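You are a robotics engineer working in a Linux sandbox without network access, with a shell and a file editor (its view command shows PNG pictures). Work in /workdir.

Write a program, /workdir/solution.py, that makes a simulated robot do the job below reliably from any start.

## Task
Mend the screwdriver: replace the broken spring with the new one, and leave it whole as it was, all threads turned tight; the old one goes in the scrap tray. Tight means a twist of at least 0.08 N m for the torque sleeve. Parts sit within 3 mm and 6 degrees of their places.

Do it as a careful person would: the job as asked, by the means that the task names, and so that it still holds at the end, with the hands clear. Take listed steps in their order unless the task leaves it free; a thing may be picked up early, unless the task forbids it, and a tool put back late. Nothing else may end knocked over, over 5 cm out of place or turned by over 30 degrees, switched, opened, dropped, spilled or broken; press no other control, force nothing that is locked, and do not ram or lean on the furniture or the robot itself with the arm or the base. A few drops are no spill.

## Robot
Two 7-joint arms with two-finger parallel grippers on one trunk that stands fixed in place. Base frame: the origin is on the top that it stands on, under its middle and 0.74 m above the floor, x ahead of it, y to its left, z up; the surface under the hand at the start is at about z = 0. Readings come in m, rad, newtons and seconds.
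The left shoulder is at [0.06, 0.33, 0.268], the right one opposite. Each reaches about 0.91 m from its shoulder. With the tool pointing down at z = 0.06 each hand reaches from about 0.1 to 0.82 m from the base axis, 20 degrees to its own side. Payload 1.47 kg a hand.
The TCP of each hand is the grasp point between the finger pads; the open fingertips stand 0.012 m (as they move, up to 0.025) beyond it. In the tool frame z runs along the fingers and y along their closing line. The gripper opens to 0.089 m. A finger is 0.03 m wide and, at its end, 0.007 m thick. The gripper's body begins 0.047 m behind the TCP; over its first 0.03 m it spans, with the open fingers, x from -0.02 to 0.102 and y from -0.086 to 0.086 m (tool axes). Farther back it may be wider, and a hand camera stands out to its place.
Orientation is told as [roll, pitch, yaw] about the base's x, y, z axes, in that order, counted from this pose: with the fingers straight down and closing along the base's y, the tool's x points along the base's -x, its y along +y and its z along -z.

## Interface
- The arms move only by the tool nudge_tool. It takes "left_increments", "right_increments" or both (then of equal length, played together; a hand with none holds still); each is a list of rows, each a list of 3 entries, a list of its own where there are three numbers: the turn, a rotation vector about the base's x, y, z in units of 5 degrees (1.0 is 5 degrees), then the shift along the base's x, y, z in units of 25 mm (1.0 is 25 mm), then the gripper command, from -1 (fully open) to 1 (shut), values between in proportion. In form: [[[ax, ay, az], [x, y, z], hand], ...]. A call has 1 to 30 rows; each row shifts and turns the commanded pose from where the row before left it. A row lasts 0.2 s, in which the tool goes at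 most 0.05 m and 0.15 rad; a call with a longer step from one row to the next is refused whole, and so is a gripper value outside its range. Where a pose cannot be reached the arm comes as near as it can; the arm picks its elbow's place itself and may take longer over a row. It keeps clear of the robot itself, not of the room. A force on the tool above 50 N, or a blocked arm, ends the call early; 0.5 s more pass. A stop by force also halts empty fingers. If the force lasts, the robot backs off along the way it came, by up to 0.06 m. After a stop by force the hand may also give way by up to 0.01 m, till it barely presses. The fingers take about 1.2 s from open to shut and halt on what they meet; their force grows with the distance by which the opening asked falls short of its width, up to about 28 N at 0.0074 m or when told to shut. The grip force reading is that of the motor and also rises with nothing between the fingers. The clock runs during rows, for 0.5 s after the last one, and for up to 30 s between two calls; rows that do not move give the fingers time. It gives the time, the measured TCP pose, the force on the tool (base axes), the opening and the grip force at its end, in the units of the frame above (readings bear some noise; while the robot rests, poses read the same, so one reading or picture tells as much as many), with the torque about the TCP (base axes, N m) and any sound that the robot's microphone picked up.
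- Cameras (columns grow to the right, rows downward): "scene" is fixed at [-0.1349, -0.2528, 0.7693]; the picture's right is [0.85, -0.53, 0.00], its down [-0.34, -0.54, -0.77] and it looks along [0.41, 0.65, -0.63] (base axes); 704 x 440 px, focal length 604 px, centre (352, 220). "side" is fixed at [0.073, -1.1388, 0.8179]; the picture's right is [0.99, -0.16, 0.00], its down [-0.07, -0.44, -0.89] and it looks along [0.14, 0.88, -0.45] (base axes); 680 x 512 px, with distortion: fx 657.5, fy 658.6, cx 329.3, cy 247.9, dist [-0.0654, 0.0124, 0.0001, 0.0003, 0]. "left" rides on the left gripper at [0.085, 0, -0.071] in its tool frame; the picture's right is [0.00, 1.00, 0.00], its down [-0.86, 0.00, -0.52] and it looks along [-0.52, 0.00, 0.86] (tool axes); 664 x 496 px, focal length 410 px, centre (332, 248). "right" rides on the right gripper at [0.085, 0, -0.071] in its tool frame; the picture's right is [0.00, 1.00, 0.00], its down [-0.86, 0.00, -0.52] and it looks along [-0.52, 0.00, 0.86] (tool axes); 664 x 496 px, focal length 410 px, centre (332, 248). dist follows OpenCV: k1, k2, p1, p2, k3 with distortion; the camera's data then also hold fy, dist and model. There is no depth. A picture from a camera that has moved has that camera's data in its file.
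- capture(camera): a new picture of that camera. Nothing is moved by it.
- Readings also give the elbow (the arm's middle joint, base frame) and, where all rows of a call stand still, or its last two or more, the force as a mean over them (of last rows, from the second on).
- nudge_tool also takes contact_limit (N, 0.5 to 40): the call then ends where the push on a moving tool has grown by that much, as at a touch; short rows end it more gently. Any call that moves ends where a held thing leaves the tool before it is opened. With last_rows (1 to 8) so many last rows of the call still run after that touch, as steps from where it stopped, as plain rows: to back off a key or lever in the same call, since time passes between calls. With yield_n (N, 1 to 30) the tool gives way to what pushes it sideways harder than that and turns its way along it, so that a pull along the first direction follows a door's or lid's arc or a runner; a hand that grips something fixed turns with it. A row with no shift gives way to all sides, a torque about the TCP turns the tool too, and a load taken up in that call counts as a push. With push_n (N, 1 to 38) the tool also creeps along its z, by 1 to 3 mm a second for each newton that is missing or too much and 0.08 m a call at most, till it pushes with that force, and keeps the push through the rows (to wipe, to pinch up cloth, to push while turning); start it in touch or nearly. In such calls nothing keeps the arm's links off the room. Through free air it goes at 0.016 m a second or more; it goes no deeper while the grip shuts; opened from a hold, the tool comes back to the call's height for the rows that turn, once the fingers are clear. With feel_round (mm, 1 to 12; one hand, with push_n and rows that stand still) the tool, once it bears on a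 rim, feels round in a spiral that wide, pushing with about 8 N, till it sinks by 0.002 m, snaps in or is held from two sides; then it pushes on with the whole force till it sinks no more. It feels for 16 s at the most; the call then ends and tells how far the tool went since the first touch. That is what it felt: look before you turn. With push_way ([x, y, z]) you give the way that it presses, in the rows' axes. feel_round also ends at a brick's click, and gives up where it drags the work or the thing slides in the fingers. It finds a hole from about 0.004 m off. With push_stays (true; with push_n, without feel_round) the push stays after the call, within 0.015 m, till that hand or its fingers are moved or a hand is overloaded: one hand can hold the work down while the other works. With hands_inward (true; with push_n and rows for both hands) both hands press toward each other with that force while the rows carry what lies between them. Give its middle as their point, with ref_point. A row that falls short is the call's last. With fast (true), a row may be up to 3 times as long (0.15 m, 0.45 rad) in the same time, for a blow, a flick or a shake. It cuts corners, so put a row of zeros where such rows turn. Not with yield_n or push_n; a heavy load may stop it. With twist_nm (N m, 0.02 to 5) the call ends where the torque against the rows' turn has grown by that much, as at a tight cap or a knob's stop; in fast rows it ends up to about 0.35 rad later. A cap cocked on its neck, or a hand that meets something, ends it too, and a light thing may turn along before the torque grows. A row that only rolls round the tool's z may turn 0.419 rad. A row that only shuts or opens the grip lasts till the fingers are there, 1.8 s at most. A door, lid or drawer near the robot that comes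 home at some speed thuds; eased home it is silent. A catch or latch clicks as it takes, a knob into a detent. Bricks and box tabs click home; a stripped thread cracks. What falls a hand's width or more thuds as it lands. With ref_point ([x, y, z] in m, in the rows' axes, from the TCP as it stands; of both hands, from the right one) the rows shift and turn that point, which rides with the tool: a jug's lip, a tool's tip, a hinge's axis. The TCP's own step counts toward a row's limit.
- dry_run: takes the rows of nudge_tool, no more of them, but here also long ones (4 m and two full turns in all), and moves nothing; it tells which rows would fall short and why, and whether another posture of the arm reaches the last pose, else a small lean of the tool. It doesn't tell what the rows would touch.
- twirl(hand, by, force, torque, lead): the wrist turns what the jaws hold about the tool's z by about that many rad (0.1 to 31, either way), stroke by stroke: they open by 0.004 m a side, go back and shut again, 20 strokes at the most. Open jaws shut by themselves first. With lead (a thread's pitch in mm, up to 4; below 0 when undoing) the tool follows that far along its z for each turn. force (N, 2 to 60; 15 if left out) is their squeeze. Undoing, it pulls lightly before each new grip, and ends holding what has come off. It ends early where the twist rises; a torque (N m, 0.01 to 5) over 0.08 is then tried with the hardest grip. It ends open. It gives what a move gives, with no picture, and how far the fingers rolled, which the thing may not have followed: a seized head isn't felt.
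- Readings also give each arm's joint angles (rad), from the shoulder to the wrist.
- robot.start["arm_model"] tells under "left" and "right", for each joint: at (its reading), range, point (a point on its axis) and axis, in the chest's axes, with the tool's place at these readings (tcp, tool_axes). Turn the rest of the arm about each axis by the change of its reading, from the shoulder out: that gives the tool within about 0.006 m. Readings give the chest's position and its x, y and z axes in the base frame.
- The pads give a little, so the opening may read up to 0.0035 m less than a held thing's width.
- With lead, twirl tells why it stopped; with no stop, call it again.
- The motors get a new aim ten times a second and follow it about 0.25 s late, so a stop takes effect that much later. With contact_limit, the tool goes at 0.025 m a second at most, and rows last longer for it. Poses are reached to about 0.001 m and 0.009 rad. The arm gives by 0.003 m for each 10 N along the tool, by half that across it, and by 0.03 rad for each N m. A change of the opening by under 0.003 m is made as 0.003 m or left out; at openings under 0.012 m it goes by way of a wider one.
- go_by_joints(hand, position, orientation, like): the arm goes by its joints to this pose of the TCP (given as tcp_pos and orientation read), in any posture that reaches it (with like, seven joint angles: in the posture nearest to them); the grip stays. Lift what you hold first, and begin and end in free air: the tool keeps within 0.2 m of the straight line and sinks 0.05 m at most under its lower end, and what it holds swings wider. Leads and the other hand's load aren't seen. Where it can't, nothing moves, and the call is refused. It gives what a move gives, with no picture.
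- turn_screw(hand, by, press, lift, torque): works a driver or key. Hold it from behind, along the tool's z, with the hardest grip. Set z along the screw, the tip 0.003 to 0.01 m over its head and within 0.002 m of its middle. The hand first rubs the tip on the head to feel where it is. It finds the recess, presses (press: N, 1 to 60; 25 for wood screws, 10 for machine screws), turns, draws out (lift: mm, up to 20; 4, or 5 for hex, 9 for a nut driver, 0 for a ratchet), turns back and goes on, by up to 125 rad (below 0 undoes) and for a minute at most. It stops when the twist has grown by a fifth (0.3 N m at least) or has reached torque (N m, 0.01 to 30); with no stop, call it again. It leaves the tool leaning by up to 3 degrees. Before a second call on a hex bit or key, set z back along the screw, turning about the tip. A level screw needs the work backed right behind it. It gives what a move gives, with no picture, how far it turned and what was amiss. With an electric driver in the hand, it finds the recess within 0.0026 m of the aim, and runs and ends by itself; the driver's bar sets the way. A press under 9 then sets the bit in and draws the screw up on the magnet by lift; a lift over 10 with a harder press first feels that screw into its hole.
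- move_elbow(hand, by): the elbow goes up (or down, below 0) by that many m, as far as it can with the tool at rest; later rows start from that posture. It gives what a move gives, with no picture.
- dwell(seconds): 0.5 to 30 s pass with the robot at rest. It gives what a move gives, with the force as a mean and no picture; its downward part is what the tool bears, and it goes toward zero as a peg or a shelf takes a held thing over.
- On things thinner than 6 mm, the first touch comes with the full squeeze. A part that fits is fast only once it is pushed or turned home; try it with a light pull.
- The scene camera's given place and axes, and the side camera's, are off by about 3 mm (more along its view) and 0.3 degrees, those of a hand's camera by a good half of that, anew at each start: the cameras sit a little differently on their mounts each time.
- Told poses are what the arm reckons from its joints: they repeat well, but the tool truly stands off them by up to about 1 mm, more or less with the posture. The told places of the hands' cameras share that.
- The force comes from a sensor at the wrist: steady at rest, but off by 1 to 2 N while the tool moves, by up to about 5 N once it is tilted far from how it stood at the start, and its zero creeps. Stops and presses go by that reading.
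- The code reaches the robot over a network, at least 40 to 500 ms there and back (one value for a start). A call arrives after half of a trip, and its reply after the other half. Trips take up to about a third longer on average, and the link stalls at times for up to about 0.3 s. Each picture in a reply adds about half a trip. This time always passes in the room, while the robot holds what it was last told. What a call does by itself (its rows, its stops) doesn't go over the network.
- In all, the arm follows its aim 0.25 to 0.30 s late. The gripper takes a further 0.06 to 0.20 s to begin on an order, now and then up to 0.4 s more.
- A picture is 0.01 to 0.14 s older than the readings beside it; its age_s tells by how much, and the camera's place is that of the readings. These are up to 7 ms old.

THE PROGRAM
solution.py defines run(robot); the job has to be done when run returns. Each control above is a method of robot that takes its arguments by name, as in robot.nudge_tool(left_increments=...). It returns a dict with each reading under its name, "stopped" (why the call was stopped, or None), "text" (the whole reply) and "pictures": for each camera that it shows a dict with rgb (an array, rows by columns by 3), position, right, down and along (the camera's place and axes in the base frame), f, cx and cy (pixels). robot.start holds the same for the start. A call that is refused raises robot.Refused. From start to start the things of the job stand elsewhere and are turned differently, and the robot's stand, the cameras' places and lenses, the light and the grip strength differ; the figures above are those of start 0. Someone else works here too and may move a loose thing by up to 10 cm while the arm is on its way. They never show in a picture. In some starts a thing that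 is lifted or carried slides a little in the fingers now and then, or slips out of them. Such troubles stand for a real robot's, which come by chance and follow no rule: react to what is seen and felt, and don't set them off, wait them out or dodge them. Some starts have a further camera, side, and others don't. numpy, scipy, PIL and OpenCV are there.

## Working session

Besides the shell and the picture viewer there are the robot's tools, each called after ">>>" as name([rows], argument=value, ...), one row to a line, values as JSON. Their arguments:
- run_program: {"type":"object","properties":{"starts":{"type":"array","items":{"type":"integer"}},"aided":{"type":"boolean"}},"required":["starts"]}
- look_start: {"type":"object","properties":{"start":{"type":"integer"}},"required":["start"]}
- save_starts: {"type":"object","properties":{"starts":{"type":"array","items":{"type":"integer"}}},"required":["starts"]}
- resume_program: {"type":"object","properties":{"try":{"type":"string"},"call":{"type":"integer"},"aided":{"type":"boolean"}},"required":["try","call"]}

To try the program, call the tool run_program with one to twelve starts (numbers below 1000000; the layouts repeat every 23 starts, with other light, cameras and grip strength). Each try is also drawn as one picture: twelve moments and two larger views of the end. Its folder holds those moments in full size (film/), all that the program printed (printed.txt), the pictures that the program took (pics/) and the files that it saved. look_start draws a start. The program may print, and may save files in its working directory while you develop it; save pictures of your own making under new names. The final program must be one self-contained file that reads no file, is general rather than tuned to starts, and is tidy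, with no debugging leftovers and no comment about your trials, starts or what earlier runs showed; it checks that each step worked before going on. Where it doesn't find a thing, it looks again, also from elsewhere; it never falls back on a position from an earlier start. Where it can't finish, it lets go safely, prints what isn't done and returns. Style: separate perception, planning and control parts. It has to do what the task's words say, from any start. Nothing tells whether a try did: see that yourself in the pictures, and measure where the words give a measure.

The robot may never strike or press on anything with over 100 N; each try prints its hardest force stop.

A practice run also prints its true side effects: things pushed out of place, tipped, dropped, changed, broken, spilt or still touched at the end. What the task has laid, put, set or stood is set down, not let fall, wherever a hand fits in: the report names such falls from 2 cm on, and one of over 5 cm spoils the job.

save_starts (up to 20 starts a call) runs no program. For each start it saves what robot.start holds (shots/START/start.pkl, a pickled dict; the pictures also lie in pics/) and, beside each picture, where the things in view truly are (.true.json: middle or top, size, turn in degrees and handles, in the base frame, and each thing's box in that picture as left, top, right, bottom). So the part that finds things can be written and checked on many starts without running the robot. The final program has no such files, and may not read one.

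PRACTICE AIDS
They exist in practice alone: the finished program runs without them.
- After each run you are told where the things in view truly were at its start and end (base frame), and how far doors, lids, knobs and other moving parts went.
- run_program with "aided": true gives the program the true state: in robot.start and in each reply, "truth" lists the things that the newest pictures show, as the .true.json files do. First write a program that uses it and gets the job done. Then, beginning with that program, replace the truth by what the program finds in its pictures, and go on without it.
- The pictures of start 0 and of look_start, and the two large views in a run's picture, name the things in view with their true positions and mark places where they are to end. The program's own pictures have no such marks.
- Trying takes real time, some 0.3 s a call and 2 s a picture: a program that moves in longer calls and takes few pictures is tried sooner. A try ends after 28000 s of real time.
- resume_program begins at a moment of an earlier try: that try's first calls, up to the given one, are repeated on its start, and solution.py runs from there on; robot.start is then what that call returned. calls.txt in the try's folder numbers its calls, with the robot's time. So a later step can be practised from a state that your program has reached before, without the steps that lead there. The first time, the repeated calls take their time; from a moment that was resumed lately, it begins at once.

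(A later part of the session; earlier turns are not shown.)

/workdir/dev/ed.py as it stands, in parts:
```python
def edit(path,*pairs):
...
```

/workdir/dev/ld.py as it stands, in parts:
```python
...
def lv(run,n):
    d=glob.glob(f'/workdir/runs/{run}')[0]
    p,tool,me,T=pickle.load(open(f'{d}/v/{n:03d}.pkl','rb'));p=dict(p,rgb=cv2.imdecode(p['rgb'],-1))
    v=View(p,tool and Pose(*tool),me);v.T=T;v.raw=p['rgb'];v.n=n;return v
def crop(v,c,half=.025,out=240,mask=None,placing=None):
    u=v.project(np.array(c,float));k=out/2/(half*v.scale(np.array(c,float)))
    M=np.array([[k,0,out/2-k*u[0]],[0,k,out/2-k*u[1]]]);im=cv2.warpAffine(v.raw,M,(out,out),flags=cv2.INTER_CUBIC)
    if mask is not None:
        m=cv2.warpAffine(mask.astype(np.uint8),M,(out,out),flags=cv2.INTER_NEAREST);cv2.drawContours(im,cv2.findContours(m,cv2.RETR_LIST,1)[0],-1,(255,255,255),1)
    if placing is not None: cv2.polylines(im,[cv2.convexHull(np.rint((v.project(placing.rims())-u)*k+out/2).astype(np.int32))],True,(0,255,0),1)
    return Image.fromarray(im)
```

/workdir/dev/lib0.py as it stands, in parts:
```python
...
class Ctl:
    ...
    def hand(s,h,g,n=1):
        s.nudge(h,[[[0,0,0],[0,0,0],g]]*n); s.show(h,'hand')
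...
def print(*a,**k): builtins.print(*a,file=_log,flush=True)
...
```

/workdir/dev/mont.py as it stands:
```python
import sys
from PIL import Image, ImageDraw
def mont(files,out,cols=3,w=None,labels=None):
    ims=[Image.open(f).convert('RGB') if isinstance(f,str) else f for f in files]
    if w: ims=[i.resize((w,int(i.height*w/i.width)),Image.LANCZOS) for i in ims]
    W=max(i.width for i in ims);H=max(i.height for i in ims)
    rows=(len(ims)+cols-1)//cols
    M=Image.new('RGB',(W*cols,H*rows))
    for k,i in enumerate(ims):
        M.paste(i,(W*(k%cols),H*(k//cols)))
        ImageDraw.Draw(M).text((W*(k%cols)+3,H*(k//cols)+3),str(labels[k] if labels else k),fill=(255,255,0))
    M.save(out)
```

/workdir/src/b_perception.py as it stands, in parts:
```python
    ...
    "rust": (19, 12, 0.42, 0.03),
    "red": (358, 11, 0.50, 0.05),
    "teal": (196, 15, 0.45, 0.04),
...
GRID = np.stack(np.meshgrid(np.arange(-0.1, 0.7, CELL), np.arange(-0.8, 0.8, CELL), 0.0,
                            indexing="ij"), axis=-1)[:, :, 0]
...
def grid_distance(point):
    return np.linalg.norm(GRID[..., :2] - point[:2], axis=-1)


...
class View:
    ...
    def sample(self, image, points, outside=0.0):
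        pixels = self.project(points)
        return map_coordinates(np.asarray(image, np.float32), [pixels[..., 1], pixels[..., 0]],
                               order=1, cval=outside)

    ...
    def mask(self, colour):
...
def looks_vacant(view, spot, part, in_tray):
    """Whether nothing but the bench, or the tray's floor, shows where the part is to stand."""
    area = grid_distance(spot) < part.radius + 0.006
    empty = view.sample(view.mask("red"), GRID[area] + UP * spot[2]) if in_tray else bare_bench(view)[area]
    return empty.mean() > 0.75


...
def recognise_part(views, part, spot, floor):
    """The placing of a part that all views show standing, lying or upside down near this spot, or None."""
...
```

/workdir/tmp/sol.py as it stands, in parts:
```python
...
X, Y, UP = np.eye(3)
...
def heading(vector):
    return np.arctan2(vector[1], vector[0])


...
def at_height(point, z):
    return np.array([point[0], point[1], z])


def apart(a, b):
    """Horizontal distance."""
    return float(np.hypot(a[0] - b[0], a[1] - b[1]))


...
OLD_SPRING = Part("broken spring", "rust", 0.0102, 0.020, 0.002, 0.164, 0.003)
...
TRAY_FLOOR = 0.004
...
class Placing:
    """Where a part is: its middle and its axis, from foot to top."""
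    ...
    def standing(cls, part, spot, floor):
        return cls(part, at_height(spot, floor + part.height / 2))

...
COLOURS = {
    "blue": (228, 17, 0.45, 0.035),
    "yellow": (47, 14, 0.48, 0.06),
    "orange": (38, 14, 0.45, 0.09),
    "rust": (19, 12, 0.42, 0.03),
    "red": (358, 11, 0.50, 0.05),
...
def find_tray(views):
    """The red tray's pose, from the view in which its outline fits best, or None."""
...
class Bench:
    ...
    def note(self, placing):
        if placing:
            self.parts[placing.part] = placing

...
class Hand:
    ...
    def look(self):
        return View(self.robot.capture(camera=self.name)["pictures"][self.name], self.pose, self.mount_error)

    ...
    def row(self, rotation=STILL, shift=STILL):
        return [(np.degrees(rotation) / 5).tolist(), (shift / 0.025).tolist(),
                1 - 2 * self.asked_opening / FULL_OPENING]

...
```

```bash
cd /workdir && cat src/e_job.py
```

```text
# =============================================================================
# The job
# =============================================================================

ATTEMPTS = 6
THREAD_ANGLE = 24.0         # the sleeve's thread has nearly four turns
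SEATING_TWIST = 0.1         # N m, felt as the sleeve nears its stop
FINAL_TWIST = 0.2           # N m, well over the 0.08 that count as tight
STATION_HEIGHT = 0.272      # here any held part clears the bit


class Workplace:
    """The two hands at the bench: looking round, getting about, picking up and setting down."""

    def __init__(self, robot):
        self.robot = robot
        self.worker, self.helper = Hand(robot, "left"), Hand(robot, "right")
        self.bench = Bench([self.worker.arm.shoulder, self.helper.arm.shoulder])

    # ---- Getting about

    def other(self, hand):
        return self.helper if hand is self.worker else self.worker

    def rest_pose(self, hand):
        outward = np.sign(hand.arm.shoulder[1])
        if hand is self.worker:
            return hand.arm.from_polar(0.36, 1.6 * outward, 0.38)
        return hand.arm.from_polar(0.31, -0.5 * outward, 0.42)

    def planner(self, hand, held=None, ignoring=None):
        """A planner for this hand while the other one rests."""
        other = self.other(hand)
        rest = self.rest_pose(other)
        resting = [other.arm.shape(other.arm.posture(rest), range(len(LINKS)), SELF_MARGIN),
                   Balls(rest.to_world(gripper_surface(FULL_OPENING)[::40]), 0.03)]
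        return Planner(hand.arm, self.bench.obstacles(ignoring) + resting, held)

    def travel(self, hand, targets, ignoring=None, suits=None):
        """Bring the hand to the hover pose of the best target that it can get to, and return that target."""
        planner = self.planner(hand, hand.held)
        workable = self.planner(hand, hand.held, ignoring).workable(targets)
        for target in islice(filter(suits, workable), 25):
            for route in islice(planner.routes(hand.pose, hand.joints, target), 3):
                if hand.can_follow(route + [target.pose]):
                    if not hand.held:
                        hand.asked_opening = target.opening
                    hand.follow(route)
                    return target
        raise NoWay(f"the {hand.name} hand finds no clear way")

    def go(self, hand, targets, ignoring=None, suits=None):
        """The same, once the other hand is out of the way."""
        other = self.other(hand)
        rest = self.rest_pose(other)
        if not other.pose.is_near(rest):
            self.travel(other, [Target(rest, FULL_OPENING)])
            other.straighten()
        return self.travel(hand, targets, ignoring, suits)

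    @property
    def station(self):
        """The pose over the screwdriver, with the camera turned away from the arm's base."""
        spindle = self.bench.spindle
        return Pose(at_height(spindle, STATION_HEIGHT), tool_axes(heading(spindle - self.worker.arm.shoulder)))

    def go_to_station(self, part):
        if not self.worker.pose.is_near(self.station):
            self.go(self.worker, [Target(self.station, wide_opening(part))])
        elif not self.worker.held and self.worker.asked_opening != wide_opening(part):
            self.worker.set_opening(wide_opening(part))

    def back_off(self, hand):
        """Draw a hand out of where it was working."""
        pose = hand.pose
        if self.bench.holder and apart(pose.pos, self.bench.spindle) < 0.02:
            distance = STATION_HEIGHT - pose.pos[2]
        else:
            distance = STANDOFF if pose.pos[2] < 0.06 else 0.0
        if distance > 0.005:
            hand.creep(pose.shifted(-distance * pose.axes[:, 2]))

    # ---- Looking

    def fixed_views(self):
        cameras = [name for name in ("scene", "side") if name in self.robot.start["pictures"]]
        return [View(self.robot.capture(camera=name)["pictures"][name]) for name in cameras]

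    def look_round(self, bearing, radius=0.26, swings=(0.7, -0.2, -1.0)):
        """Views from high up, on an arc round the working arm's base."""
        arm, views = self.worker.arm, []
        for swing in swings:
            pose = arm.from_polar(radius, bearing + swing * np.sign(arm.shoulder[1]), 0.38, tilt=0.35)
            self.go(self.worker, [Target(pose, FULL_OPENING)])
            views.append(self.worker.look())
        return views

    def survey(self):
        """Find the screwdriver and chart the bench round it; the nearer hand becomes the worker."""
        rough = find_screwdriver([View(picture) for picture in self.robot.start["pictures"].values()])
        hands = [self.worker, self.helper]
        tries = [(hand, 0.0, radius) for radius in (0.26, 0.38) for hand in hands]
        if rough is not None:
            nearer = min(hands, key=lambda hand: apart(hand.arm.shoulder, rough))
            tries.insert(0, (nearer, heading(rough - nearer.arm.shoulder), apart(rough, nearer.arm.shoulder) + 0.12))
        for hand, bearing, radius in tries:
            self.worker, self.helper = hand, self.other(hand)
            views = self.look_round(bearing, radius)
            spot = find_screwdriver(views)
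            if spot is not None:
                self.chart(views)
                self.bench.holder = find_holder(spot, self.bench.bare)
                return views
        raise Mishap("the screwdriver is nowhere to be seen")

    def chart(self, views):
        bench = self.bench
        bench.bare = np.any([bare_bench(view) for view in views], axis=0)
        bench.leaflet = find_leaflet(views, bench.bare) or bench.leaflet
        bench.tray = find_tray(views) or bench.tray

    def overview(self, radius=0.26):
        views = self.look_round(self.station.side, radius)
        self.chart(views)
        return views

    def look_at(self, point, unlike=None):
        screens = self.bench.furniture() + [Post(base, 0.06, 0.4) for base in self.bench.arm_bases]

        def in_sight(target):
            ray = np.linspace(target.pose.to_world(HAND_CAMERA), point, 20)[:-3]
            return all(solid.distance(ray).min() > 0.012 for solid in screens)

        self.go(self.worker, viewpoints(self.worker.arm, point, 0.07, unlike), suits=in_sight)
        return self.worker.look()

    def inspect(self, part, spot, first_view=None):
        """Look closely, from two sides, whether and how the part rests at this spot."""
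        floor = self.bench.floor_at(spot)
        point, placing = at_height(spot, floor + part.height / 2), None
        try:
            views = [first_view or self.look_at(point)]
            placing = recognise_part(views, part, spot, floor)
            if placing:
                views.insert(0, self.look_at(placing.centre, views[0].tool.side))
                return recognise_part(views, part, placing.centre, floor)
        except NoWay:
            pass
        return placing

    def seen_on_spindle(self, part):
        self.go_to_station(part)
        seat = Placing.standing(part, self.bench.spindle, part.seat)
        placing = confirm_part(self.worker.look(), seat)
        return placing if placing and apart(placing.centre, seat.centre) < 0.003 else None

    def spot_part(self, part, views):
        region = cv2.dilate(self.bench.bare.astype(np.uint8), disc(0.065 / CELL)) > 0
        if self.bench.leaflet:
            behind, along, _ = np.moveaxis(self.bench.leaflet.to_local(GRID), -1, 0)
            region &= (behind < 0) | (np.abs(along) > LEAFLET_SIZE[1] / 2)
        for spot in likely_spots(views + self.fixed_views(), part, region & (grid_distance(self.bench.spindle) > 0.03)):
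            placing = self.inspect(part, spot)
            if placing:
                return placing
        return None

    def locate(self, part):
        """Where the part is; if that is not known, it is sought."""
        placing = (self.bench.parts.get(part) or self.seen_on_spindle(part)
                   or self.spot_part(part, self.overview()) or self.spot_part(part, self.overview(0.36)))
        if placing is None:
            raise Mishap(f"the {part.name} is nowhere to be seen")
        self.bench.note(placing)
        return placing

    # ---- Picking up and setting down

    def grip(self, hand, placing, pose):
        """Come down round the part and shut the fingers on it."""
        part = placing.part
        self.bench.parts.pop(part, None)
        if not hand.creep(pose.shifted(-0.02 * pose.axes[:, 2])) or not hand.creep(pose):
            raise Mishap(f"the fingers met something beside the {part.name}")
        hand.set_opening(0.0)
        if not hand.grips(part):
            hand.set_opening(narrow_opening(part))
            raise Mishap(f"the {part.name} is not in the fingers")
        held = placing.into(hand.pose)
        hand.held = replace(held, centre=held.centre * (1, 0, 1), axis=unit(held.axis * (1, 0, 1)))

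    def pick_up(self, hand, placing, targets, suits=None):
        part = placing.part
        target = self.go(hand, targets, part, suits)
        seen = confirm_part(hand.look(), placing)
        if seen is None:
            del self.bench.parts[part]
            raise Mishap(f"the {part.name} is not where it was")
        self.grip(hand, seen, target.pose.shifted(seen.centre - placing.centre))
        hand.glide(target.hover)
        return target

    def set_down(self, hand, spots, floor, tilts, suits=None):
        part = hand.held.part
        target = self.go(hand, releases(hand.arm, hand.held, spots, floor, tilts), suits=suits)
        spot = at_height(target.pose.to_world(hand.held.centre), floor)
        vacant = looks_vacant(hand.look(), spot, part, self.bench.in_tray(spot))
        if not vacant or not hand.creep(target.pose.shifted(UP * 0.016)) or hand.feel_down(target.pose) is None:
            self.bench.bare &= grid_distance(spot) > 0.005
            raise Mishap(f"the {part.name} finds no rest where it was to go")
        hand.let_go()
        hand.glide(target.hover)
        return spot

    def is_handy(self, placing):
        """Whether the worker can go on with a part that rests like this."""
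        grips = top_grips if placing.upright else righting_grips
        return any(self.planner(self.worker, ignoring=placing.part).workable(grips(self.worker.arm, placing)))

    def put_aside(self, hand, tilt=None):
        """Set what the hand holds on a free spot of the bench."""
        held, verdicts = hand.held, {}

        def leaves_it_handy(target):
            placing = held.out_of(target.pose).settled()
            key = tuple(np.r_[placing.centre, placing.axis].round(2))
            if key not in verdicts:
                verdicts[key] = self.is_handy(placing)
            return verdicts[key]

        spots = self.bench.free_spots(self.worker.arm, held.part)
        spot = self.set_down(hand, spots, 0.0, [hand.pose.tilt if tilt is None else tilt], leaves_it_handy)
        self.bench.note(self.inspect(held.part, spot, hand.look()))

    def rearrange(self, placing):
        """Stand a part up or move it into the open, with whichever hand can."""
        kinds = [shifting_grips] if placing.upright else [righting_grips, shifting_grips]
        for grips, hand in product(kinds, (self.worker, self.helper)):
            targets = grips(hand.arm, placing)
            if any(self.planner(hand, ignoring=placing.part).workable(targets)):
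                try:
                    target = self.pick_up(hand, placing, targets)
                except NoWay:
                    continue
                return self.put_aside(hand, target.next_tilt)
        raise Mishap(f"neither hand can get at the {placing.part.name}")

    def make_ready(self, part):
        """See to it that the part stands where the worker can take it from above."""
        for _ in range(5):
            placing = self.locate(part)
            if self.bench.on_spindle(placing) or placing.upright and self.is_handy(placing):
                return placing
            self.rearrange(placing)
        raise Mishap(f"the {part.name} does not come to stand")

    def fetch(self, part):
        """Take the part into the working hand, with its axis along the fingers."""
        placing, hand = self.make_ready(part), self.worker
        if not self.bench.on_spindle(placing):
            try:
                self.pick_up(hand, placing, top_grips(hand.arm, placing))
            except NoWay:
                self.rearrange(placing)
                raise
            return
        self.go_to_station(part)
        self.grip(hand, placing, self.seat_pose(part))
        if not hand.creep(self.station):
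            hand.creep(self.seat_pose(part))
            hand.let_go()
            raise Mishap(f"the {part.name} sticks on the spindle")

    def seat_pose(self, part):
        return grip_standing(Placing.standing(part, self.bench.spindle, part.seat), self.station.side)

    def tidy_hands(self):
        for hand in (self.worker, self.helper):
            self.back_off(hand)
            if hand.held:
                self.put_aside(hand)


class Repair(Workplace):
    """The steps of the repair.  Each can be begun again after a mishap."""

    def prepare(self):
        views = self.survey()
        self.centre_on_sleeve()
        self.bench.note(self.spot_part(NEW_SPRING, views))

    def centre_on_sleeve(self):
        """Find the screwdriver's axis, and the camera's true place, by rolling the hand round the sleeve."""
        hand, bench = self.worker, self.bench
        hand.mount_error = np.zeros(3)
        self.go_to_station(SLEEVE)
        seen = confirm_part(hand.look(), Placing.standing(SLEEVE, bench.spindle, SLEEVE_TIGHT))
        if seen is None:
            raise Mishap("the sleeve does not show under the hand")
        bench.holder = replace(bench.holder, pos=at_height(seen.centre, 0.0))
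        seat = self.seat_pose(SLEEVE)
        hand.glide(self.station)
        if not hand.creep(seat):
            raise Mishap("the fingers met the sleeve")
        views = [hand.look()]
        for swing in (STROKE, -2 * STROKE):
            hand.play(hand.roll_rows(swing))
            views.append(hand.look())
        hand.play(hand.roll_rows(STROKE))
        found = centre_on_band(views, bench.spindle)
        if found is None:
            raise Mishap("the sleeve's band does not show clearly")
        spot, hand.mount_error = found
        bench.holder = replace(bench.holder, pos=spot)
        hand.glide(self.station)

    def reach_sleeve(self):
        seat = self.seat_pose(SLEEVE)
        self.go_to_station(SLEEVE)
        if not self.worker.creep(seat):
            raise Mishap("the fingers met the sleeve")
        return seat

    def unscrew(self):
        hand, seat, turned = self.worker, self.reach_sleeve(), 0.0
        while turned < THREAD_ANGLE + STROKE or not hand.comes_loose():
            if turned > 2 * THREAD_ANGLE:
                raise Mishap("the sleeve does not come off its thread")
            turned += max(hand.stroke(seat, +1), STROKE)
        hand.glide(Pose(seat.pos, hand.pose.axes))
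        hand.begin_stroke(seat, 0.0)
        hand.glide(self.station)

    def take_off(self, part):
        if self.bench.on_spindle(self.locate(part)):
            self.fetch(part)
            self.put_aside(self.worker)
            if self.bench.on_spindle(self.locate(part)):
                raise Mishap(f"the {part.name} is still on the spindle")

    def scrap(self, part):
        hand, bench = self.worker, self.bench
        if bench.in_tray(self.locate(part).centre):
            return
        self.fetch(part)
        self.go_to_station(part)
        bench.tray = find_tray([hand.look()])
        if bench.tray is None:
            self.overview()
        if bench.tray is None:
            raise Mishap("the scrap tray is nowhere to be seen")
        offsets = sorted(product((0, -0.015, 0.015), (0, -0.012, 0.012), (0,)), key=np.linalg.norm)
        spot = self.set_down(hand, bench.tray.to_world(offsets), TRAY_FLOOR, np.radians([0, -5, -10, -15, -20]))
        bench.note(recognise_part([hand.look()], part, spot, TRAY_FLOOR))
        if not bench.in_tray(self.locate(part).centre):
            raise Mishap(f"the {part.name} is not in the tray")

    def check_grip(self):
        expected = self.worker.held.out_of(self.worker.pose)
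        seen = confirm_part(self.worker.look(), expected)
        if seen and apart(seen.centre, expected.centre) > 0.002:
            raise Mishap(f"the {expected.part.name} has slid in the fingers")

    def slip_over_spindle(self):
        """Lower the held part to its seat, feeling round for the way where it catches."""
        hand, part = self.worker, self.worker.held.part
        seat = Placing.standing(part, self.bench.spindle, part.seat)
        goal = self.station.shifted(seat.centre - hand.held.out_of(self.station).centre)
        offsets = [STILL] + [radius * level(angle) for radius in (0.001, 0.002) for angle in np.arange(6) * np.pi / 3]
        for offset in offsets:
            hand.glide(Pose(at_height(goal.pos + offset, hand.pose.pos[2] + 0.003), goal.axes))
            above = hand.feel_down(goal.shifted(offset))
            if above is None:
                break
            if above < 0.0028:
                return
        raise Mishap(f"the {part.name} does not come to rest on its seat")

    def fit(self, part):
        if self.bench.on_spindle(self.locate(part)):
            return
        self.fetch(part)
        self.go_to_station(part)
        self.check_grip()
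        self.slip_over_spindle()
        self.worker.let_go()
        self.worker.glide(self.station)
        if not self.bench.on_spindle(self.locate(part)):
            raise Mishap(f"the {part.name} is not on its seat")

    def tighten(self):
        hand, seat, tight = self.worker, self.reach_sleeve(), False
        for turned in np.arange(0, 2 * THREAD_ANGLE, 2 * STROKE):
            step = 0.4 if turned < THREAD_ANGLE - 4 * STROKE else 0.15
            tight = not hand.stroke(seat, -1, step, twist_nm=SEATING_TWIST) and hand.cinch(seat, FINAL_TWIST)
            if tight:
                break
        hand.set_opening(wide_opening(SLEEVE))
        seen = confirm_part(hand.look(), Placing.standing(SLEEVE, self.bench.spindle, SLEEVE_TIGHT))
        hand.glide(self.station)
        if not tight or seen is None or apart(seen.centre, self.bench.spindle) > 0.0025:
            raise Mishap("the sleeve does not screw home")

    def stand_clear(self):
        self.tidy_hands()
        self.go(self.worker, [Target(self.rest_pose(self.worker), FULL_OPENING)])

    def steps(self):
        return [
            ("find the screwdriver", self.prepare),
            ("lay the new spring ready", lambda: self.make_ready(NEW_SPRING)),
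            ("unscrew the torque sleeve", self.unscrew),
            ("take off the torque sleeve", lambda: self.take_off(SLEEVE)),
            ("take off the thrust ring", lambda: self.take_off(RING)),
            ("put the broken spring in the scrap tray", lambda: self.scrap(OLD_SPRING)),
            ("fit the new spring", lambda: self.fit(NEW_SPRING)),
            ("fit the thrust ring", lambda: self.fit(RING)),
            ("fit the torque sleeve", lambda: self.fit(SLEEVE)),
            ("tighten the torque sleeve", self.tighten),
        ]

    def persist(self, name, step):
        """Tells whether the step came off within a few attempts."""
        for attempt in range(ATTEMPTS):
            try:
                if attempt:
                    self.tidy_hands()
                step()
                return True
            except (Mishap, self.robot.Refused) as mishap:
                print(f"While trying to {name}: {mishap}.")
        return False


def run(robot):
    repair = Repair(robot)
    steps = repair.steps()
    while steps and repair.persist(*steps[0]):
        del steps[0]
    repair.persist("stand clear", repair.stand_clear)
    print("Not done: " + "; ".join(name for name, _ in steps) + "." if steps else "The screwdriver is mended.")
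```

```bash
cd /workdir && cat dev/build.sh && ls dev && cat dev/harness.py 2>/dev/null | head -150; cat dev/lg; cat dev/ld.py; cat dev/ed.py; ls runs | tail -20
```

```text
#!/bin/bash
# build.sh [dev ATTEMPTS]
cd /workdir; cat src/*.py > solution.py
if [ "$1" = dev ]; then sed "s/__ATTEMPTS__/${2:-ATTEMPTS}/" dev/harness.py >> solution.py; [ -n "$3" ] && cat $3 >> solution.py; fi
python3 -m py_compile solution.py && wc -l solution.py
build.sh
ed.py
exp1.py
exp2.py
harness.py
ld.py
lg
lib0.py
mont.py
summ.py
t1.py
t10.py
t2.py
t3.py
t4.py
t5.py
t6.py
t7.py
t8.py
t9.py
v.py


# ---------------- dev harness ----------------
import builtins as _b, pickle as _pk, time as _t, traceback as _tb, os as _os
_log=open('log.txt','w'); _S={'n':0,'t':0,'truth':{},'views':0}
def L(*a): _b.print(f"[{_S['n']:3d} {_S['t']:6.1f}]",*a,file=_log,flush=True)
def mm(v): return '('+','.join(f'{x*1e3:.1f}' for x in np.atleast_1d(v))+')'
def pl(p): return None if p is None else f"{p.part.name} {mm(p.centre)} ax{np.round(p.axis,2).tolist()}"
class Spy:
    def __init__(s,r): s.r=r; s.start=r.start; s.Refused=r.Refused
    def __getattr__(s,k):
        def f(**kw):
            _S['n']+=1
            try: o=getattr(s.r,k)(**kw)
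            except s.r.Refused as e: L(k,'REFUSED',e); raise
            _S['t']=o.get('time',_S['t'])
            if k=='capture':
                tr=o.get('truth',[]); _S['truth']={t['name']:t for t in tr}
                L('capture',kw['camera'],[(t['name'][:6],t.get('centre',t.get('top')),t.get('tilt')) for t in tr if t['name'][:4] in('torq','thru','brok','new ')])
            elif k=='dry_run':
                if 'every row is in reach' not in o['text']: L('DRY',o['text'][:300].replace('\n',' '))
            else:
                h='left' if 'left_increments' in kw or kw.get('hand')=='left' else 'right'
                P=Pose(np.array(o[h+'_tcp_pos']),Rotation.from_euler('xyz',o[h+'_orientation']).as_matrix()@FINGERS_DOWN)
                ex=[(a,str(v)[:110]) for a,v in o.items() if not a.startswith(('left','right','chest','stopped')) and a not in('time','text','pictures','truth','arm_model')]
                L(h[0],len(kw.get(h+'_increments',[])),mm(P.pos),f's{P.side:.2f} t{P.tilt:.2f}','F',o.get(h+'_mean force',o[h+'_force']),'Mz',o[h+'_moment'][2],'g',o[h+'_finger_gap'],'q',np.round(o[h+'_joint angles'],1).tolist(),('STOP '+o['stopped'][10:110]) if o['stopped'] else '',ex or '')
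            return o
        return f
def _wrap(owner,name,show):
    g=owner if isinstance(owner,dict) else None
    f=g[name] if g else getattr(owner,name)
    def w(*a,**k):
        if show is None: L('>>',name,[x.name if isinstance(x,(Part,Hand)) else x for x in a if isinstance(x,(Part,Hand,str))])
        try: r=f(*a,**k)
        except Mishap as e:
            if not getattr(e,'told',0): e.told=1; L('!! MISHAP in',name,e)
            raise
        if show: L('  ',name,'->',show(r,*a))
        return r
    if g: g[name]=w
    else: setattr(owner,name,w)
def _err(r,part):
    t=_S['truth'].get(part.name); d=_S.pop('doubt',[])
    return f"{pl(r) or part.name+' None'} doubt {[round(1e3*x,2) for x in d[:1]+sorted(d[1:])[:1]]}"+(f" err {mm(r.centre-t['centre'])}" if r and t else '')
_d=fit_placing
def fit_placing(tr,p):
    r=_d(tr,p); _S.setdefault('doubt',[]).append(r[1]); return r
_vi=View.__init__
def _vinit(s,picture,tool=None,mount_error=np.zeros(3)):
    _vi(s,picture,tool,mount_error); s.n=_S['n']
    _os.makedirs('v',exist_ok=True)
    if s.n: _pk.dump((dict(picture,rgb=cv2.imencode('.png',np.asarray(picture['rgb']))[1]),tool and (tool.pos,tool.axes),mount_error,_S['truth']),open(f'v/{s.n:03d}.pkl','wb'))
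View.__init__=_vinit
_calls=[]
def _rec(kind,r,views,part,*rest):
    _calls.append((kind,[v.n for v in views],part.name,rest,r and (r.centre,r.axis))); _pk.dump(_calls,open('percep.pkl','wb'))
    return _err(r,part)
_wrap(globals(),'confirm_part',lambda r,v,g,*a:_rec('confirm',r,[v],g.part,g.centre,g.axis))
_wrap(globals(),'recognise_part',lambda r,v,p,s,f:_rec('recognise',r,v,p,s,f))
_wrap(globals(),'likely_spots',lambda r,*a:[mm(x[:2]) for x in r])
_wrap(globals(),'centre_on_band',lambda r,*a:r and (mm(r[0]),mm(r[1])))
_wrap(globals(),'find_screwdriver',lambda r,*a:r is not None and mm(r))
for _n in('find_tray','find_leaflet','find_holder'): _wrap(globals(),_n,lambda r,*a:r and (mm(r.pos),round(np.degrees(heading(r.axes[:,0])))))
_wrap(Hand,'feel_down',lambda r,*a:r if r is None else mm(r))
_wrap(globals(),'looks_vacant',lambda r,*a:r)
_wrap(Hand,'cinch',lambda r,*a:r)
_wrap(Hand,'comes_loose',lambda r,*a:r)
_wrap(Workplace,'grip',lambda r,s,h,*a:pl(h.held))
for _n in('persist',): _wrap(Repair,_n,None)
for _n in('pick_up','set_down','rearrange','inspect','overview','fetch','tidy_hands','spot_part'): _wrap(Workplace,_n,None)
for _n in('slip_over_spindle','centre_on_sleeve','tighten','unscrew','fit','scrap','take_off'): _wrap(Repair,_n,None)
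_wrap(Workplace,'travel',lambda r,s,h,*a:f"polar {np.round(h.arm.to_polar(r.pose),2).tolist()} cpu {_t.process_time():.0f}")
ATTEMPTS=__ATTEMPTS__
_run=run
def run(robot):
    try: _run(Spy(robot))
    except Exception: L(_tb.format_exc()); _b.print(_tb.format_exc()[-600:])
#!/bin/bash
# lg RUNDIR from to [width]: compact log between call numbers
awk -v a=$2 -v b=$3 '{n=substr($0,2,3)+0} n>=a&&n<=b' /workdir/runs/$1*/log.txt | sed -E "s/, /,/g; s/ ax\[0.0,0.0,1.0\]//; s/ cpu [0-9]+//; s/'//g; s/  +/ /g; s/ row [0-9]+ \((left|right) hand\): the force on the tool changed.*/ touch/; s/\b0\.([0-9])/.\1/g" | cut -c1-${4:-170}
import sys,pickle,json,time,glob,os
sys.path.insert(0,'/workdir/dev')
os.makedirs('/workdir/tmp',exist_ok=True)
open('/workdir/tmp/sol.py','w').write(''.join(open(f).read() for f in sorted(glob.glob('/workdir/src/*.py'))))
sys.path.insert(0,'/workdir/tmp')
from sol import *
import sol
from mont import mont,Image
np.set_printoptions(precision=3,suppress=True,linewidth=160)
def shot(s):
    st=pickle.load(open(f'/workdir/shots/{s}/start.pkl','rb'));T={}
    for f in glob.glob(f'/workdir/shots/{s}/pics/*.true.json'): T.update({t['name']:t for t in json.load(open(f))['things']})
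    return st,T
def true_bench(s):
    st,T=shot(s);arms={n:Arm(st,n) for n in('left','right')}
    b=Bench([a.shoulder for a in arms.values()])
    b.holder=Pose(at_height(T['torque sleeve']['centre'],0),np.eye(3))
    b.tray=Pose(b.holder.pos+[-.02,.16,0],turn(UP*np.pi/2))
    L=T.get('clutch leaflet',{'centre':[.5,.38,0],'yaw':-95});R=turn(UP*np.radians(L['yaw']+90));b.leaflet=Pose(at_height(L['centre'],0)-R[:,0]*.0965,R)
    cells=GRID.reshape(-1,3)
    bare=np.all([x.distance(cells+UP*.002)>.008 for x in b.furniture()],0).reshape(GRID.shape[:2])
    dy=b.holder.pos[1]-.31
    x,y=GRID[...,0],GRID[...,1]
    bare&=(x>-.05)&(y<.58+dy)&(y>-.2)&(x<.6)&~((x>.25)&(y<-.02+dy))&~((x<.22)&(y<-.08+dy))&(grid_distance(b.tray.pos)>.06)
    l=b.leaflet.to_local(GRID); bare&=~((l[...,0]>0)&(abs(l[...,1])<.22))
    b.bare=bare;b.parts[NEW_SPRING]=Placing(NEW_SPRING,np.array(T['new spring']['centre']))
    return st,arms,b
PARTS={p.name:p for p in(SLEEVE,RING,OLD_SPRING,NEW_SPRING)}
def lv(run,n):
    d=glob.glob(f'/workdir/runs/{run}')[0]
    p,tool,me,T=pickle.load(open(f'{d}/v/{n:03d}.pkl','rb'));p=dict(p,rgb=cv2.imdecode(p['rgb'],-1))
    v=View(p,tool and Pose(*tool),me);v.T=T;v.raw=p['rgb'];v.n=n;return v
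def crop(v,c,half=.025,out=240,mask=None,placing=None):
    u=v.project(np.array(c,float));k=out/2/(half*v.scale(np.array(c,float)))
    M=np.array([[k,0,out/2-k*u[0]],[0,k,out/2-k*u[1]]]);im=cv2.warpAffine(v.raw,M,(out,out),flags=cv2.INTER_CUBIC)
    if mask is not None:
        m=cv2.warpAffine(mask.astype(np.uint8),M,(out,out),flags=cv2.INTER_NEAREST);cv2.drawContours(im,cv2.findContours(m,cv2.RETR_LIST,1)[0],-1,(255,255,255),1)
    if placing is not None: cv2.polylines(im,[cv2.convexHull(np.rint((v.project(placing.rims())-u)*k+out/2).astype(np.int32))],True,(0,255,0),1)
    return Image.fromarray(im)
def edit(path,*pairs):
    p='/workdir/'+path;s=open(p).read()
    for a,b in pairs:
        if isinstance(a,tuple):
            i=s.index(a[0]);j=s.index(a[1],i) if a[1] else len(s);s=s[:i]+b+s[j:]
        else:
            assert a in s,a
            s=s.replace(a,b)
    open(p,'w').write(s)
008_start1
008_start2
009_start12
009_start17
009_start20
009_start21
009_start3
009_start5
009_start8
009_start9
010_start0
010_start4
011_start2
011_start4
012_start0
012_start12
012_start17
012_start2
012_start3
012_start4
```

View /workdir/start0/pics/000_scene.png

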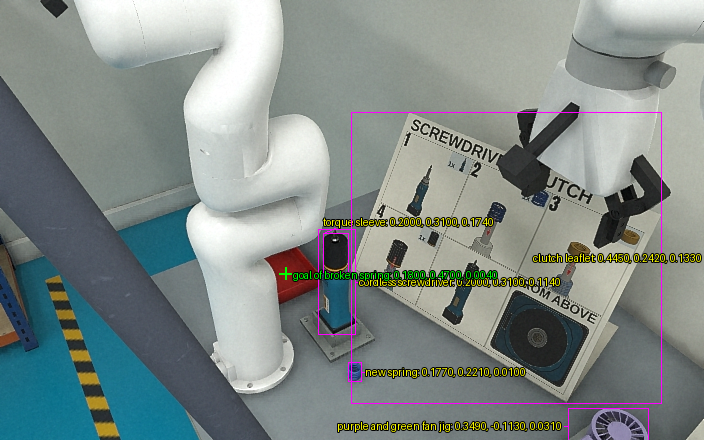

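```bash
cd /workdir/dev && cat > t11.py <<'E'
from ld import *
import sol
res={}
for name,col in (('old',(358,11,.5,.05)),('new',(0,10,.25,.04))):
    sol.COLOURS['red']=col; out=[]
    for d in sorted(glob.glob('/workdir/runs/012*')+glob.glob('/workdir/runs/011*')):
        run=os.path.basename(d); row=[]
        for f in sorted(glob.glob(d+'/v/*.pkl')):
            v=lv(run,int(os.path.basename(f)[:3]))
            if v.tool is None or v.tool.pos[2]<.26: continue
            t=find_tray([v])
            row.append('-' if t is None else f"{t.pos[0]*1e3:.0f},{t.pos[1]*1e3:.0f},{np.degrees(heading(t.axes[:,0]))%180:.0f}")
        print(name,run,' '.join(row[:14]))
E
python3 t11.py
```

```text
old 011_start2 180,471,90 - -
old 011_start4 179,471,90 - -
old 012_start0 184,470,91 - - 178,472,90 178,472,90 178,472,90 183,471,91 - - 183,470,90 - - 178,472,89 183,471,91
old 012_start12 
old 012_start17 182,472,90 - - 181,471,89 179,471,89 179,471,89 179,471,89 179,471,89 179,471,89 179,471,89 179,471,89 179,471,89 179,471,89
old 012_start2 180,471,90 - - 180,472,89 179,471,89 180,471,89 179,471,89 180,471,89 180,471,89 180,471,89 179,471,89 180,471,89 180,471,89
old 012_start3 181,466,91 - - 177,466,88 178,470,89 178,470,89 180,469,91 - - 180,468,90 - - 178,470,89 180,469,91
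old 012_start4 180,471,90 - - 178,472,89 178,471,89 177,471,89 179,470,90 - - 177,471,89 179,470,90 - -
new 011_start2 180,471,90 - -
new 011_start4 179,471,90 - -
new 012_start0 183,470,90 - - 180,470,89 179,470,89 180,470,90 183,471,90 - - 184,471,90 182,468,91 - 180,470,89 183,471,90
new 012_start12 
new 012_start17 182,472,90 182,469,90 - 182,470,89 180,470,89 180,470,89 180,470,89 180,470,89 180,470,89 180,470,89 180,470,89 180,470,89 180,470,89
new 012_start2 180,470,90 - - 181,471,89 180,470,89 180,470,89 180,470,89 181,470,89 181,470,89 181,470,89 181,470,89 181,470,89 181,470,89
new 012_start3 181,465,90 - - 178,466,89 179,468,89 179,468,89 180,468,90 - - 180,468,89 - - 179,468,89 180,468,90
new 012_start4 179,471,90 - - 179,470,89 179,469,89 179,469,89 179,470,90 179,470,90 - 178,469,89 179,469,90 - -
```

```bash
cd /workdir/dev && python3 - <<'E'
from ed import edit
edit('src/b_perception.py',('"red": (358, 11, 0.50, 0.05)','"red": (0, 10, 0.25, 0.04)'))
E
cat > t12.py <<'E'
from ld import *
ims=[]
for d in sorted(glob.glob('/workdir/runs/012*')):
    run=os.path.basename(d)
    for f in sorted(glob.glob(d+'/v/*.pkl')):
        v=lv(run,int(os.path.basename(f)[:3]))
        if v.tool is None or v.tool.pos[2]>.12 or apart(v.tool.pos,(.18,.47))>.04: continue
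        T=v.T.get('broken spring'); spot=np.array([.18,.47,.004]) if not T or T['centre'][2]>.03 else at_height(T['centre'],.004)
        area = grid_distance(spot) < OLD_SPRING.radius + 0.006
        r=recognise_part([v],OLD_SPRING,spot,.004)
        print(run,v.n,T and T['centre'],round(float(v.sample(v.mask('red'),GRID[area]+UP*.004).mean()),2),r and r.centre)
        ims.append(crop(v,spot,.04,200,v.mask('red')))
mont(ims[:12],6).save('/workdir/tmp/a.png')
E
cat mont.py; python3 t12.py
```

```text
import sys
from PIL import Image, ImageDraw
def mont(files,out,cols=3,w=None,labels=None):
    ims=[Image.open(f).convert('RGB') if isinstance(f,str) else f for f in files]
    if w: ims=[i.resize((w,int(i.height*w/i.width)),Image.LANCZOS) for i in ims]
    W=max(i.width for i in ims);H=max(i.height for i in ims)
    rows=(len(ims)+cols-1)//cols
    M=Image.new('RGB',(W*cols,H*rows))
    for k,i in enumerate(ims):
        M.paste(i,(W*(k%cols),H*(k//cols)))
        ImageDraw.Draw(M).text((W*(k%cols)+3,H*(k//cols)+3),str(labels[k] if labels else k),fill=(255,255,0))
    M.save(out)
012_start17 140 [0.18, 0.47, 0.014] 0.46 [0.18  0.471 0.014]
012_start2 155 [0.177, 0.469, 0.014] 0.44 [0.178 0.468 0.014]
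012_start3 271 [0.177, 0.466, 0.014] 0.45 [0.177 0.465 0.014]Traceback (most recent call last):
    format = EXTENSION[ext]
             ~~~~~~~~~^^^^^
KeyError: ''

The above exception was the direct cause of the following exception:

Traceback (most recent call last):
  File "/workdir/dev/t12.py", line 13, in <module>
    mont(ims[:12],6).save('/workdir/tmp/a.png')
    ~~~~^^^^^^^^^^^^
  File "/workdir/dev/mont.py", line 12, in mont
    M.save(out)
    ~~~~~~^^^^^
ValueError: unknown file extension: 
```

```bash
cd /workdir/dev && python3 - <<'E'
from ed import edit
edit('src/e_job.py',('''        bench.note(recognise_part([hand.look()], part, spot, TRAY_FLOOR))
''','''        if not looks_vacant(hand.look(), spot, part, in_tray=True):
            bench.note(Placing.standing(part, spot, TRAY_FLOOR))
'''))
E
cd .. && bash dev/build.sh dev 4
```

```text
1739 solution.py
```

>>> run_program(starts=[12,10,21,6,8,1,9,15], aided=true)

```text
start 12: the program ran to its end; ended at 700 s after 355 calls; force stops 1, the hardest at 50 N; side effects: none; picture: runs/013_start12/film.png
truly, at the start (base frame, m): new spring middle [0.22, 0.42, 0.01], turned 73.0 degrees; torque sleeve middle [0.2, 0.36, 0.174], turned -90.0 degrees; scrap tray top [0.18, 0.52, 0.004], turned -90.0 degrees; channel chart middle [0.541, -0.285, 0.133], turned -90.0 degrees; ageing supply middle [0.33, -0.285, 0.038], turned -90.0 degrees; pink and blue fan jig middle [0.349, -0.507, 0.031], turned -90.0 degrees; purple and green fan jig middle [0.349, -0.063, 0.031], turned -90.0 degrees; wide red plug middle [0.202, -0.193, 0.005], turned -90.0 degrees
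truly, at the end (base frame, m): new spring middle [0.205, 0.142, 0.01], turned 36.0 degrees; thrust ring middle [0.185, 0.024, 0.005], turned -175.0 degrees; torque sleeve middle [0.233, 0.133, 0.023], turned -153.0 degrees; broken spring middle [0.179, 0.522, 0.014], turned -82.0 degrees; scrap tray top [0.18, 0.52, 0.004], turned -90.0 degrees; ageing supply middle [0.33, -0.285, 0.038], turned -90.0 degrees; channel chart middle [0.541, -0.285, 0.133], turned -90.0 degrees; purple and green fan jig middle [0.349, -0.063, 0.031], turned -90.0 degrees; scrap tray middle [0.18, 0.52, 0.015], turned -90.0 degrees; wide red plug middle [0.202, -0.193, 0.005], turned -90.0 degrees; narrow white plug middle [0.201, -0.106, 0.005], turned -90.0 degrees
While trying to fit the new spring: the new spring slipped out of the fingers.
While trying to fit the new spring: the left arm was held up on its way.
While trying to fit the new spring: the new spring is nowhere to be seen.
While trying to fit the new spring: the new spring is nowhere to be seen.
Not done: fit the new spring; fit the thrust ring; fit the torque sleeve; tighten the torque sleeve.

start 10: the program ran to its end; ended at 503 s after 266 calls; force stops 0; side effects: none; picture: runs/013_start10/film.png
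truly, at the start (base frame, m): new spring middle [0.239, 0.262, 0.01], turned 84.0 degrees; torque sleeve middle [0.2, 0.36, 0.174], turned -90.0 degrees; scrap tray top [0.18, 0.52, 0.004], turned -90.0 degrees; purple and green fan jig middle [0.349, -0.063, 0.031], turned -90.0 degrees; clutch leaflet middle [0.4, 0.27, 0.133], turned -96.0 degrees; wide white plug middle [0.202, -0.059, 0.005], turned -90.0 degrees; scrap tray middle [0.18, 0.52, 0.015], turned -90.0 degrees; narrow white plug middle [0.201, -0.107, 0.005], turned -90.0 degrees; channel chart middle [0.541, -0.285, 0.133], turned -90.0 degrees
truly, at the end (base frame, m): torque sleeve middle [0.2, 0.36, 0.174], turned -99.0 degrees; broken spring middle [0.179, 0.521, 0.014], turned -75.0 degrees; scrap tray top [0.18, 0.52, 0.004], turned -90.0 degrees; ageing supply middle [0.33, -0.285, 0.038], turned -90.0 degrees; channel chart middle [0.541, -0.285, 0.133], turned -90.0 degrees; purple and green fan jig middle [0.349, -0.063, 0.031], turned -90.0 degrees; scrap tray middle [0.18, 0.52, 0.015], turned -90.0 degrees; wide red plug middle [0.202, -0.194, 0.005], turned -90.0 degrees; narrow white plug middle [0.201, -0.107, 0.005], turned -90.0 degrees
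The screwdriver is mended.

start 21: the program ran to its end; ended at 406 s after 220 calls; force stops 0; side effects: none; picture: runs/013_start21/film.png
truly, at the start (base frame, m): new spring middle [0.22, 0.175, 0.01], turned -88.0 degrees; torque sleeve middle [0.2, 0.36, 0.174], turned -90.0 degrees; scrap tray top [0.18, 0.52, 0.004], turned -90.0 degrees; purple and green fan jig middle [0.349, -0.063, 0.031], turned -90.0 degrees; scrap tray middle [0.18, 0.52, 0.015], turned -90.0 degrees
truly, at the end (base frame, m): new spring middle [0.2, 0.361, 0.174], turned -18.0 degrees; thrust ring middle [0.2, 0.361, 0.189], turned 14.0 degrees; torque sleeve middle [0.155, 0.105, 0.023], turned -151.0 degrees; broken spring middle [0.18, 0.519, 0.014], turned -62.0 degrees; scrap tray top [0.18, 0.52, 0.004], turned -90.0 degrees; ageing supply middle [0.33, -0.285, 0.038], turned -90.0 degrees; channel chart middle [0.541, -0.285, 0.133], turned -90.0 degrees; purple and green fan jig middle [0.349, -0.063, 0.031], turned -90.0 degrees; scrap tray middle [0.18, 0.52, 0.015], turned -90.0 degrees; wide red plug middle [0.202, -0.193, 0.005], turned -90.0 degrees; narrow white plug middle [0.201, -0.106, 0.005], turned -90.0 degrees
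While trying to fit the thrust ring: the thrust ring slipped out of the fingers.
While trying to fit the torque sleeve: neither hand can get at the torque sleeve.
While trying to fit the torque sleeve: neither hand can get at the torque sleeve.
While trying to fit the torque sleeve: neither hand can get at the torque sleeve.
While trying to fit the torque sleeve: neither hand can get at the torque sleeve.
Not done: fit the torque sleeve; tighten the torque sleeve.

start 6: the program ran to its end; ended at 624 s after 245 calls; force stops 0; side effects: none; picture: runs/013_start6/film.png
truly, at the start (base frame, m): new spring middle [0.158, 0.249, 0.01], turned 8.0 degrees; torque sleeve middle [0.2, 0.31, 0.174], turned -90.0 degrees; scrap tray top [0.18, 0.47, 0.004], turned -90.0 degrees; clutch leaflet middle [0.452, 0.214, 0.133], turned -86.0 degrees; purple and green fan jig middle [0.349, -0.113, 0.031], turned -90.0 degrees
truly, at the end (base frame, m): new spring middle [0.158, 0.249, 0.01], turned 8.0 degrees; torque sleeve middle [0.2, 0.31, 0.174], turned -90.0 degrees; scrap tray top [0.18, 0.47, 0.004], turned -90.0 degrees; cordless screwdriver middle [0.2, 0.31, 0.114], turned -90.0 degrees; clutch leaflet middle [0.452, 0.214, 0.133], turned -86.0 degrees; scrap tray middle [0.18, 0.47, 0.015], turned -90.0 degrees; wide white plug middle [0.202, -0.109, 0.005], turned -90.0 degrees; white charging lead middle [0.079, -0.132, 0.002]; purple and green fan jig middle [0.349, -0.113, 0.031], turned -90.0 degrees; ageing supply middle [0.33, -0.335, 0.038], turned -90.0 degrees; narrow white plug middle [0.201, -0.157, 0.005], turned -90.0 degrees; channel chart middle [0.541, -0.335, 0.133], turned -90.0 degrees; wide red plug middle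 [0.202, -0.244, 0.005], turned -90.0 degrees
While trying to lay the new spring ready: the new spring is nowhere to be seen.
While trying to lay the new spring ready: the new spring is nowhere to be seen.
While trying to lay the new spring ready: the new spring is nowhere to be seen.
While trying to lay the new spring ready: neither hand can get at the new spring.
While trying to stand clear: the left hand finds no clear way.
While trying to stand clear: the left hand finds no clear way.
While trying to stand clear: the left hand finds no clear way.
While trying to stand clear: the left hand finds no clear way.
Not done: lay the new spring ready; unscrew the torque sleeve; take off the torque sleeve; take off the thrust ring; put the broken spring in the scrap tray; fit the new spring; fit the thrust ring; fit the torque sleeve; tighten the torque sleeve.

start 8: the program ran to its end; ended at 607 s after 308 calls; force stops 0; side effects: none; picture: runs/013_start8/film.png
truly, at the start (base frame, m): new spring middle [0.054, 0.215, 0.01], turned -34.0 degrees; torque sleeve middle [0.2, 0.31, 0.174], turned -90.0 degrees; scrap tray top [0.18, 0.47, 0.004], turned -90.0 degrees; purple and green fan jig middle [0.349, -0.113, 0.031], turned -90.0 degrees; cordless screwdriver middle [0.2, 0.31, 0.114], turned -90.0 degrees; wide white plug middle [0.202, -0.109, 0.005], turned -90.0 degrees; narrow white plug middle [0.201, -0.157, 0.005], turned -90.0 degrees; scrap tray middle [0.18, 0.47, 0.015], turned -90.0 degrees
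truly, at the end (base frame, m): new spring middle [0.2, 0.309, 0.174], turned -96.0 degrees; torque sleeve middle [0.2, 0.31, 0.174], turned -112.0 degrees; broken spring middle [0.177, 0.47, 0.014], turned -45.0 degrees; scrap tray top [0.18, 0.47, 0.004], turned -90.0 degrees; purple and green fan jig middle [0.349, -0.113, 0.031], turned -90.0 degrees; ageing supply middle [0.33, -0.335, 0.038], turned -90.0 degrees; channel chart middle [0.541, -0.335, 0.133], turned -90.0 degrees; narrow white plug middle [0.201, -0.157, 0.005], turned -90.0 degrees; wide red plug middle [0.202, -0.244, 0.005], turned -90.0 degrees; wide white plug middle [0.202, -0.109, 0.005], turned -90.0 degrees
While trying to lay the new spring ready: the new spring is not in the fingers.
The screwdriver is mended.

start 1: the program ran to its end; ended at 462 s after 252 calls; force stops 0; side effects: none; picture: runs/013_start1/film.png
truly, at the start (base frame, m): new spring middle [0.053, 0.18, 0.01], turned -43.0 degrees; torque sleeve middle [0.2, 0.31, 0.174], turned -90.0 degrees; scrap tray top [0.18, 0.47, 0.004], turned -90.0 degrees; purple and green fan jig middle [0.349, -0.113, 0.031], turned -90.0 degrees; clutch leaflet middle [0.44, 0.293, 0.133], turned -94.0 degrees; scrap tray middle [0.18, 0.47, 0.015], turned -90.0 degrees
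truly, at the end (base frame, m): new spring middle [0.202, 0.311, 0.174], turned 25.0 degrees; thrust ring middle [0.201, 0.311, 0.189], turned -80.0 degrees; torque sleeve middle [0.215, 0.173, 0.018], turned 145.0 degrees; broken spring middle [0.18, 0.47, 0.014], turned -38.0 degrees; scrap tray top [0.18, 0.47, 0.004], turned -90.0 degrees; purple and green fan jig middle [0.349, -0.113, 0.031], turned -90.0 degrees; ageing supply middle [0.33, -0.335, 0.038], turned -90.0 degrees; channel chart middle [0.541, -0.335, 0.133], turned -90.0 degrees; narrow white plug middle [0.201, -0.156, 0.005], turned -90.0 degrees; wide red plug middle [0.202, -0.243, 0.005], turned -90.0 degrees; wide white plug middle [0.202, -0.109, 0.005], turned -90.0 degrees
While trying to lay the new spring ready: the new spring slipped out of the fingers.
While trying to fit the torque sleeve: the torque sleeve slipped out of the fingers.
While trying to fit the torque sleeve: neither hand can get at the torque sleeve.
While trying to fit the torque sleeve: neither hand can get at the torque sleeve.
While trying to fit the torque sleeve: neither hand can get at the torque sleeve.
Not done: fit the torque sleeve; tighten the torque sleeve.

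start 9: the program ran to its end; ended at 557 s after 307 calls; force stops 0; side effects: none; picture: runs/013_start9/film.png
truly, at the start (base frame, m): new spring middle [0.07, 0.092, 0.01], turned 10.0 degrees; torque sleeve middle [0.2, 0.31, 0.174], turned -90.0 degrees; scrap tray top [0.18, 0.47, 0.004], turned -90.0 degrees; purple and green fan jig middle [0.349, -0.113, 0.031], turned -90.0 degrees; scrap tray middle [0.18, 0.47, 0.015], turned -90.0 degrees
truly, at the end (base frame, m): new spring middle [0.201, 0.311, 0.174], turned 85.0 degrees; thrust ring middle [0.179, 0.126, 0.005], turned -137.0 degrees; torque sleeve middle [0.182, 0.03, 0.023], turned -82.0 degrees; scrap tray top [0.18, 0.47, 0.004], turned -90.0 degrees; purple and green fan jig middle [0.349, -0.113, 0.031], turned -90.0 degrees; ageing supply middle [0.33, -0.335, 0.038], turned -90.0 degrees; channel chart middle [0.541, -0.335, 0.133], turned -90.0 degrees; narrow white plug middle [0.201, -0.157, 0.005], turned -90.0 degrees; wide red plug middle [0.202, -0.244, 0.005], turned -90.0 degrees; wide white plug middle [0.202, -0.109, 0.005], turned -90.0 degrees
While trying to lay the new spring ready: the new spring is not in the fingers.
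While trying to fit the thrust ring: the thrust ring has slid in the fingers.
While trying to fit the thrust ring: the thrust ring has slid in the fingers.
While trying to fit the thrust ring: the thrust ring has slid in the fingers.
While trying to fit the thrust ring: the thrust ring has slid in the fingers.
Not done: fit the thrust ring; fit the torque sleeve; tighten the torque sleeve.

start 15: the program ran to its end; ended at 598 s after 306 calls; force stops 0; side effects: none; picture: runs/013_start15/film.png
truly, at the start (base frame, m): new spring middle [0.073, 0.205, 0.01], turned -159.0 degrees; torque sleeve middle [0.2, 0.31, 0.174], turned -90.0 degrees; scrap tray top [0.18, 0.47, 0.004], turned -90.0 degrees; clutch leaflet middle [0.41, 0.209, 0.133], turned -99.0 degrees; purple and green fan jig middle [0.349, -0.113, 0.031], turned -90.0 degrees; wide white plug middle [0.202, -0.109, 0.005], turned -90.0 degrees
truly, at the end (base frame, m): new spring middle [0.201, 0.311, 0.174], turned -81.0 degrees; thrust ring middle [0.198, 0.081, 0.005], turned -83.0 degrees; torque sleeve middle [0.234, 0.168, 0.023], turned -86.0 degrees; broken spring middle [0.177, 0.47, 0.014], turned -45.0 degrees; purple and green fan jig middle [0.349, -0.113, 0.031], turned -90.0 degrees; ageing supply middle [0.33, -0.335, 0.038], turned -90.0 degrees; channel chart middle [0.541, -0.335, 0.133], turned -90.0 degrees; narrow white plug middle [0.201, -0.156, 0.005], turned -90.0 degrees; wide red plug middle [0.202, -0.243, 0.005], turned -90.0 degrees; wide white plug middle [0.202, -0.109, 0.005], turned -90.0 degrees
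While trying to fit the thrust ring: the thrust ring slipped out of the fingers.
While trying to fit the thrust ring: the thrust ring has slid in the fingers.
While trying to fit the thrust ring: the thrust ring has slid in the fingers.
While trying to fit the thrust ring: the thrust ring has slid in the fingers.
Not done: fit the thrust ring; fit the torque sleeve; tighten the torque sleeve.
```

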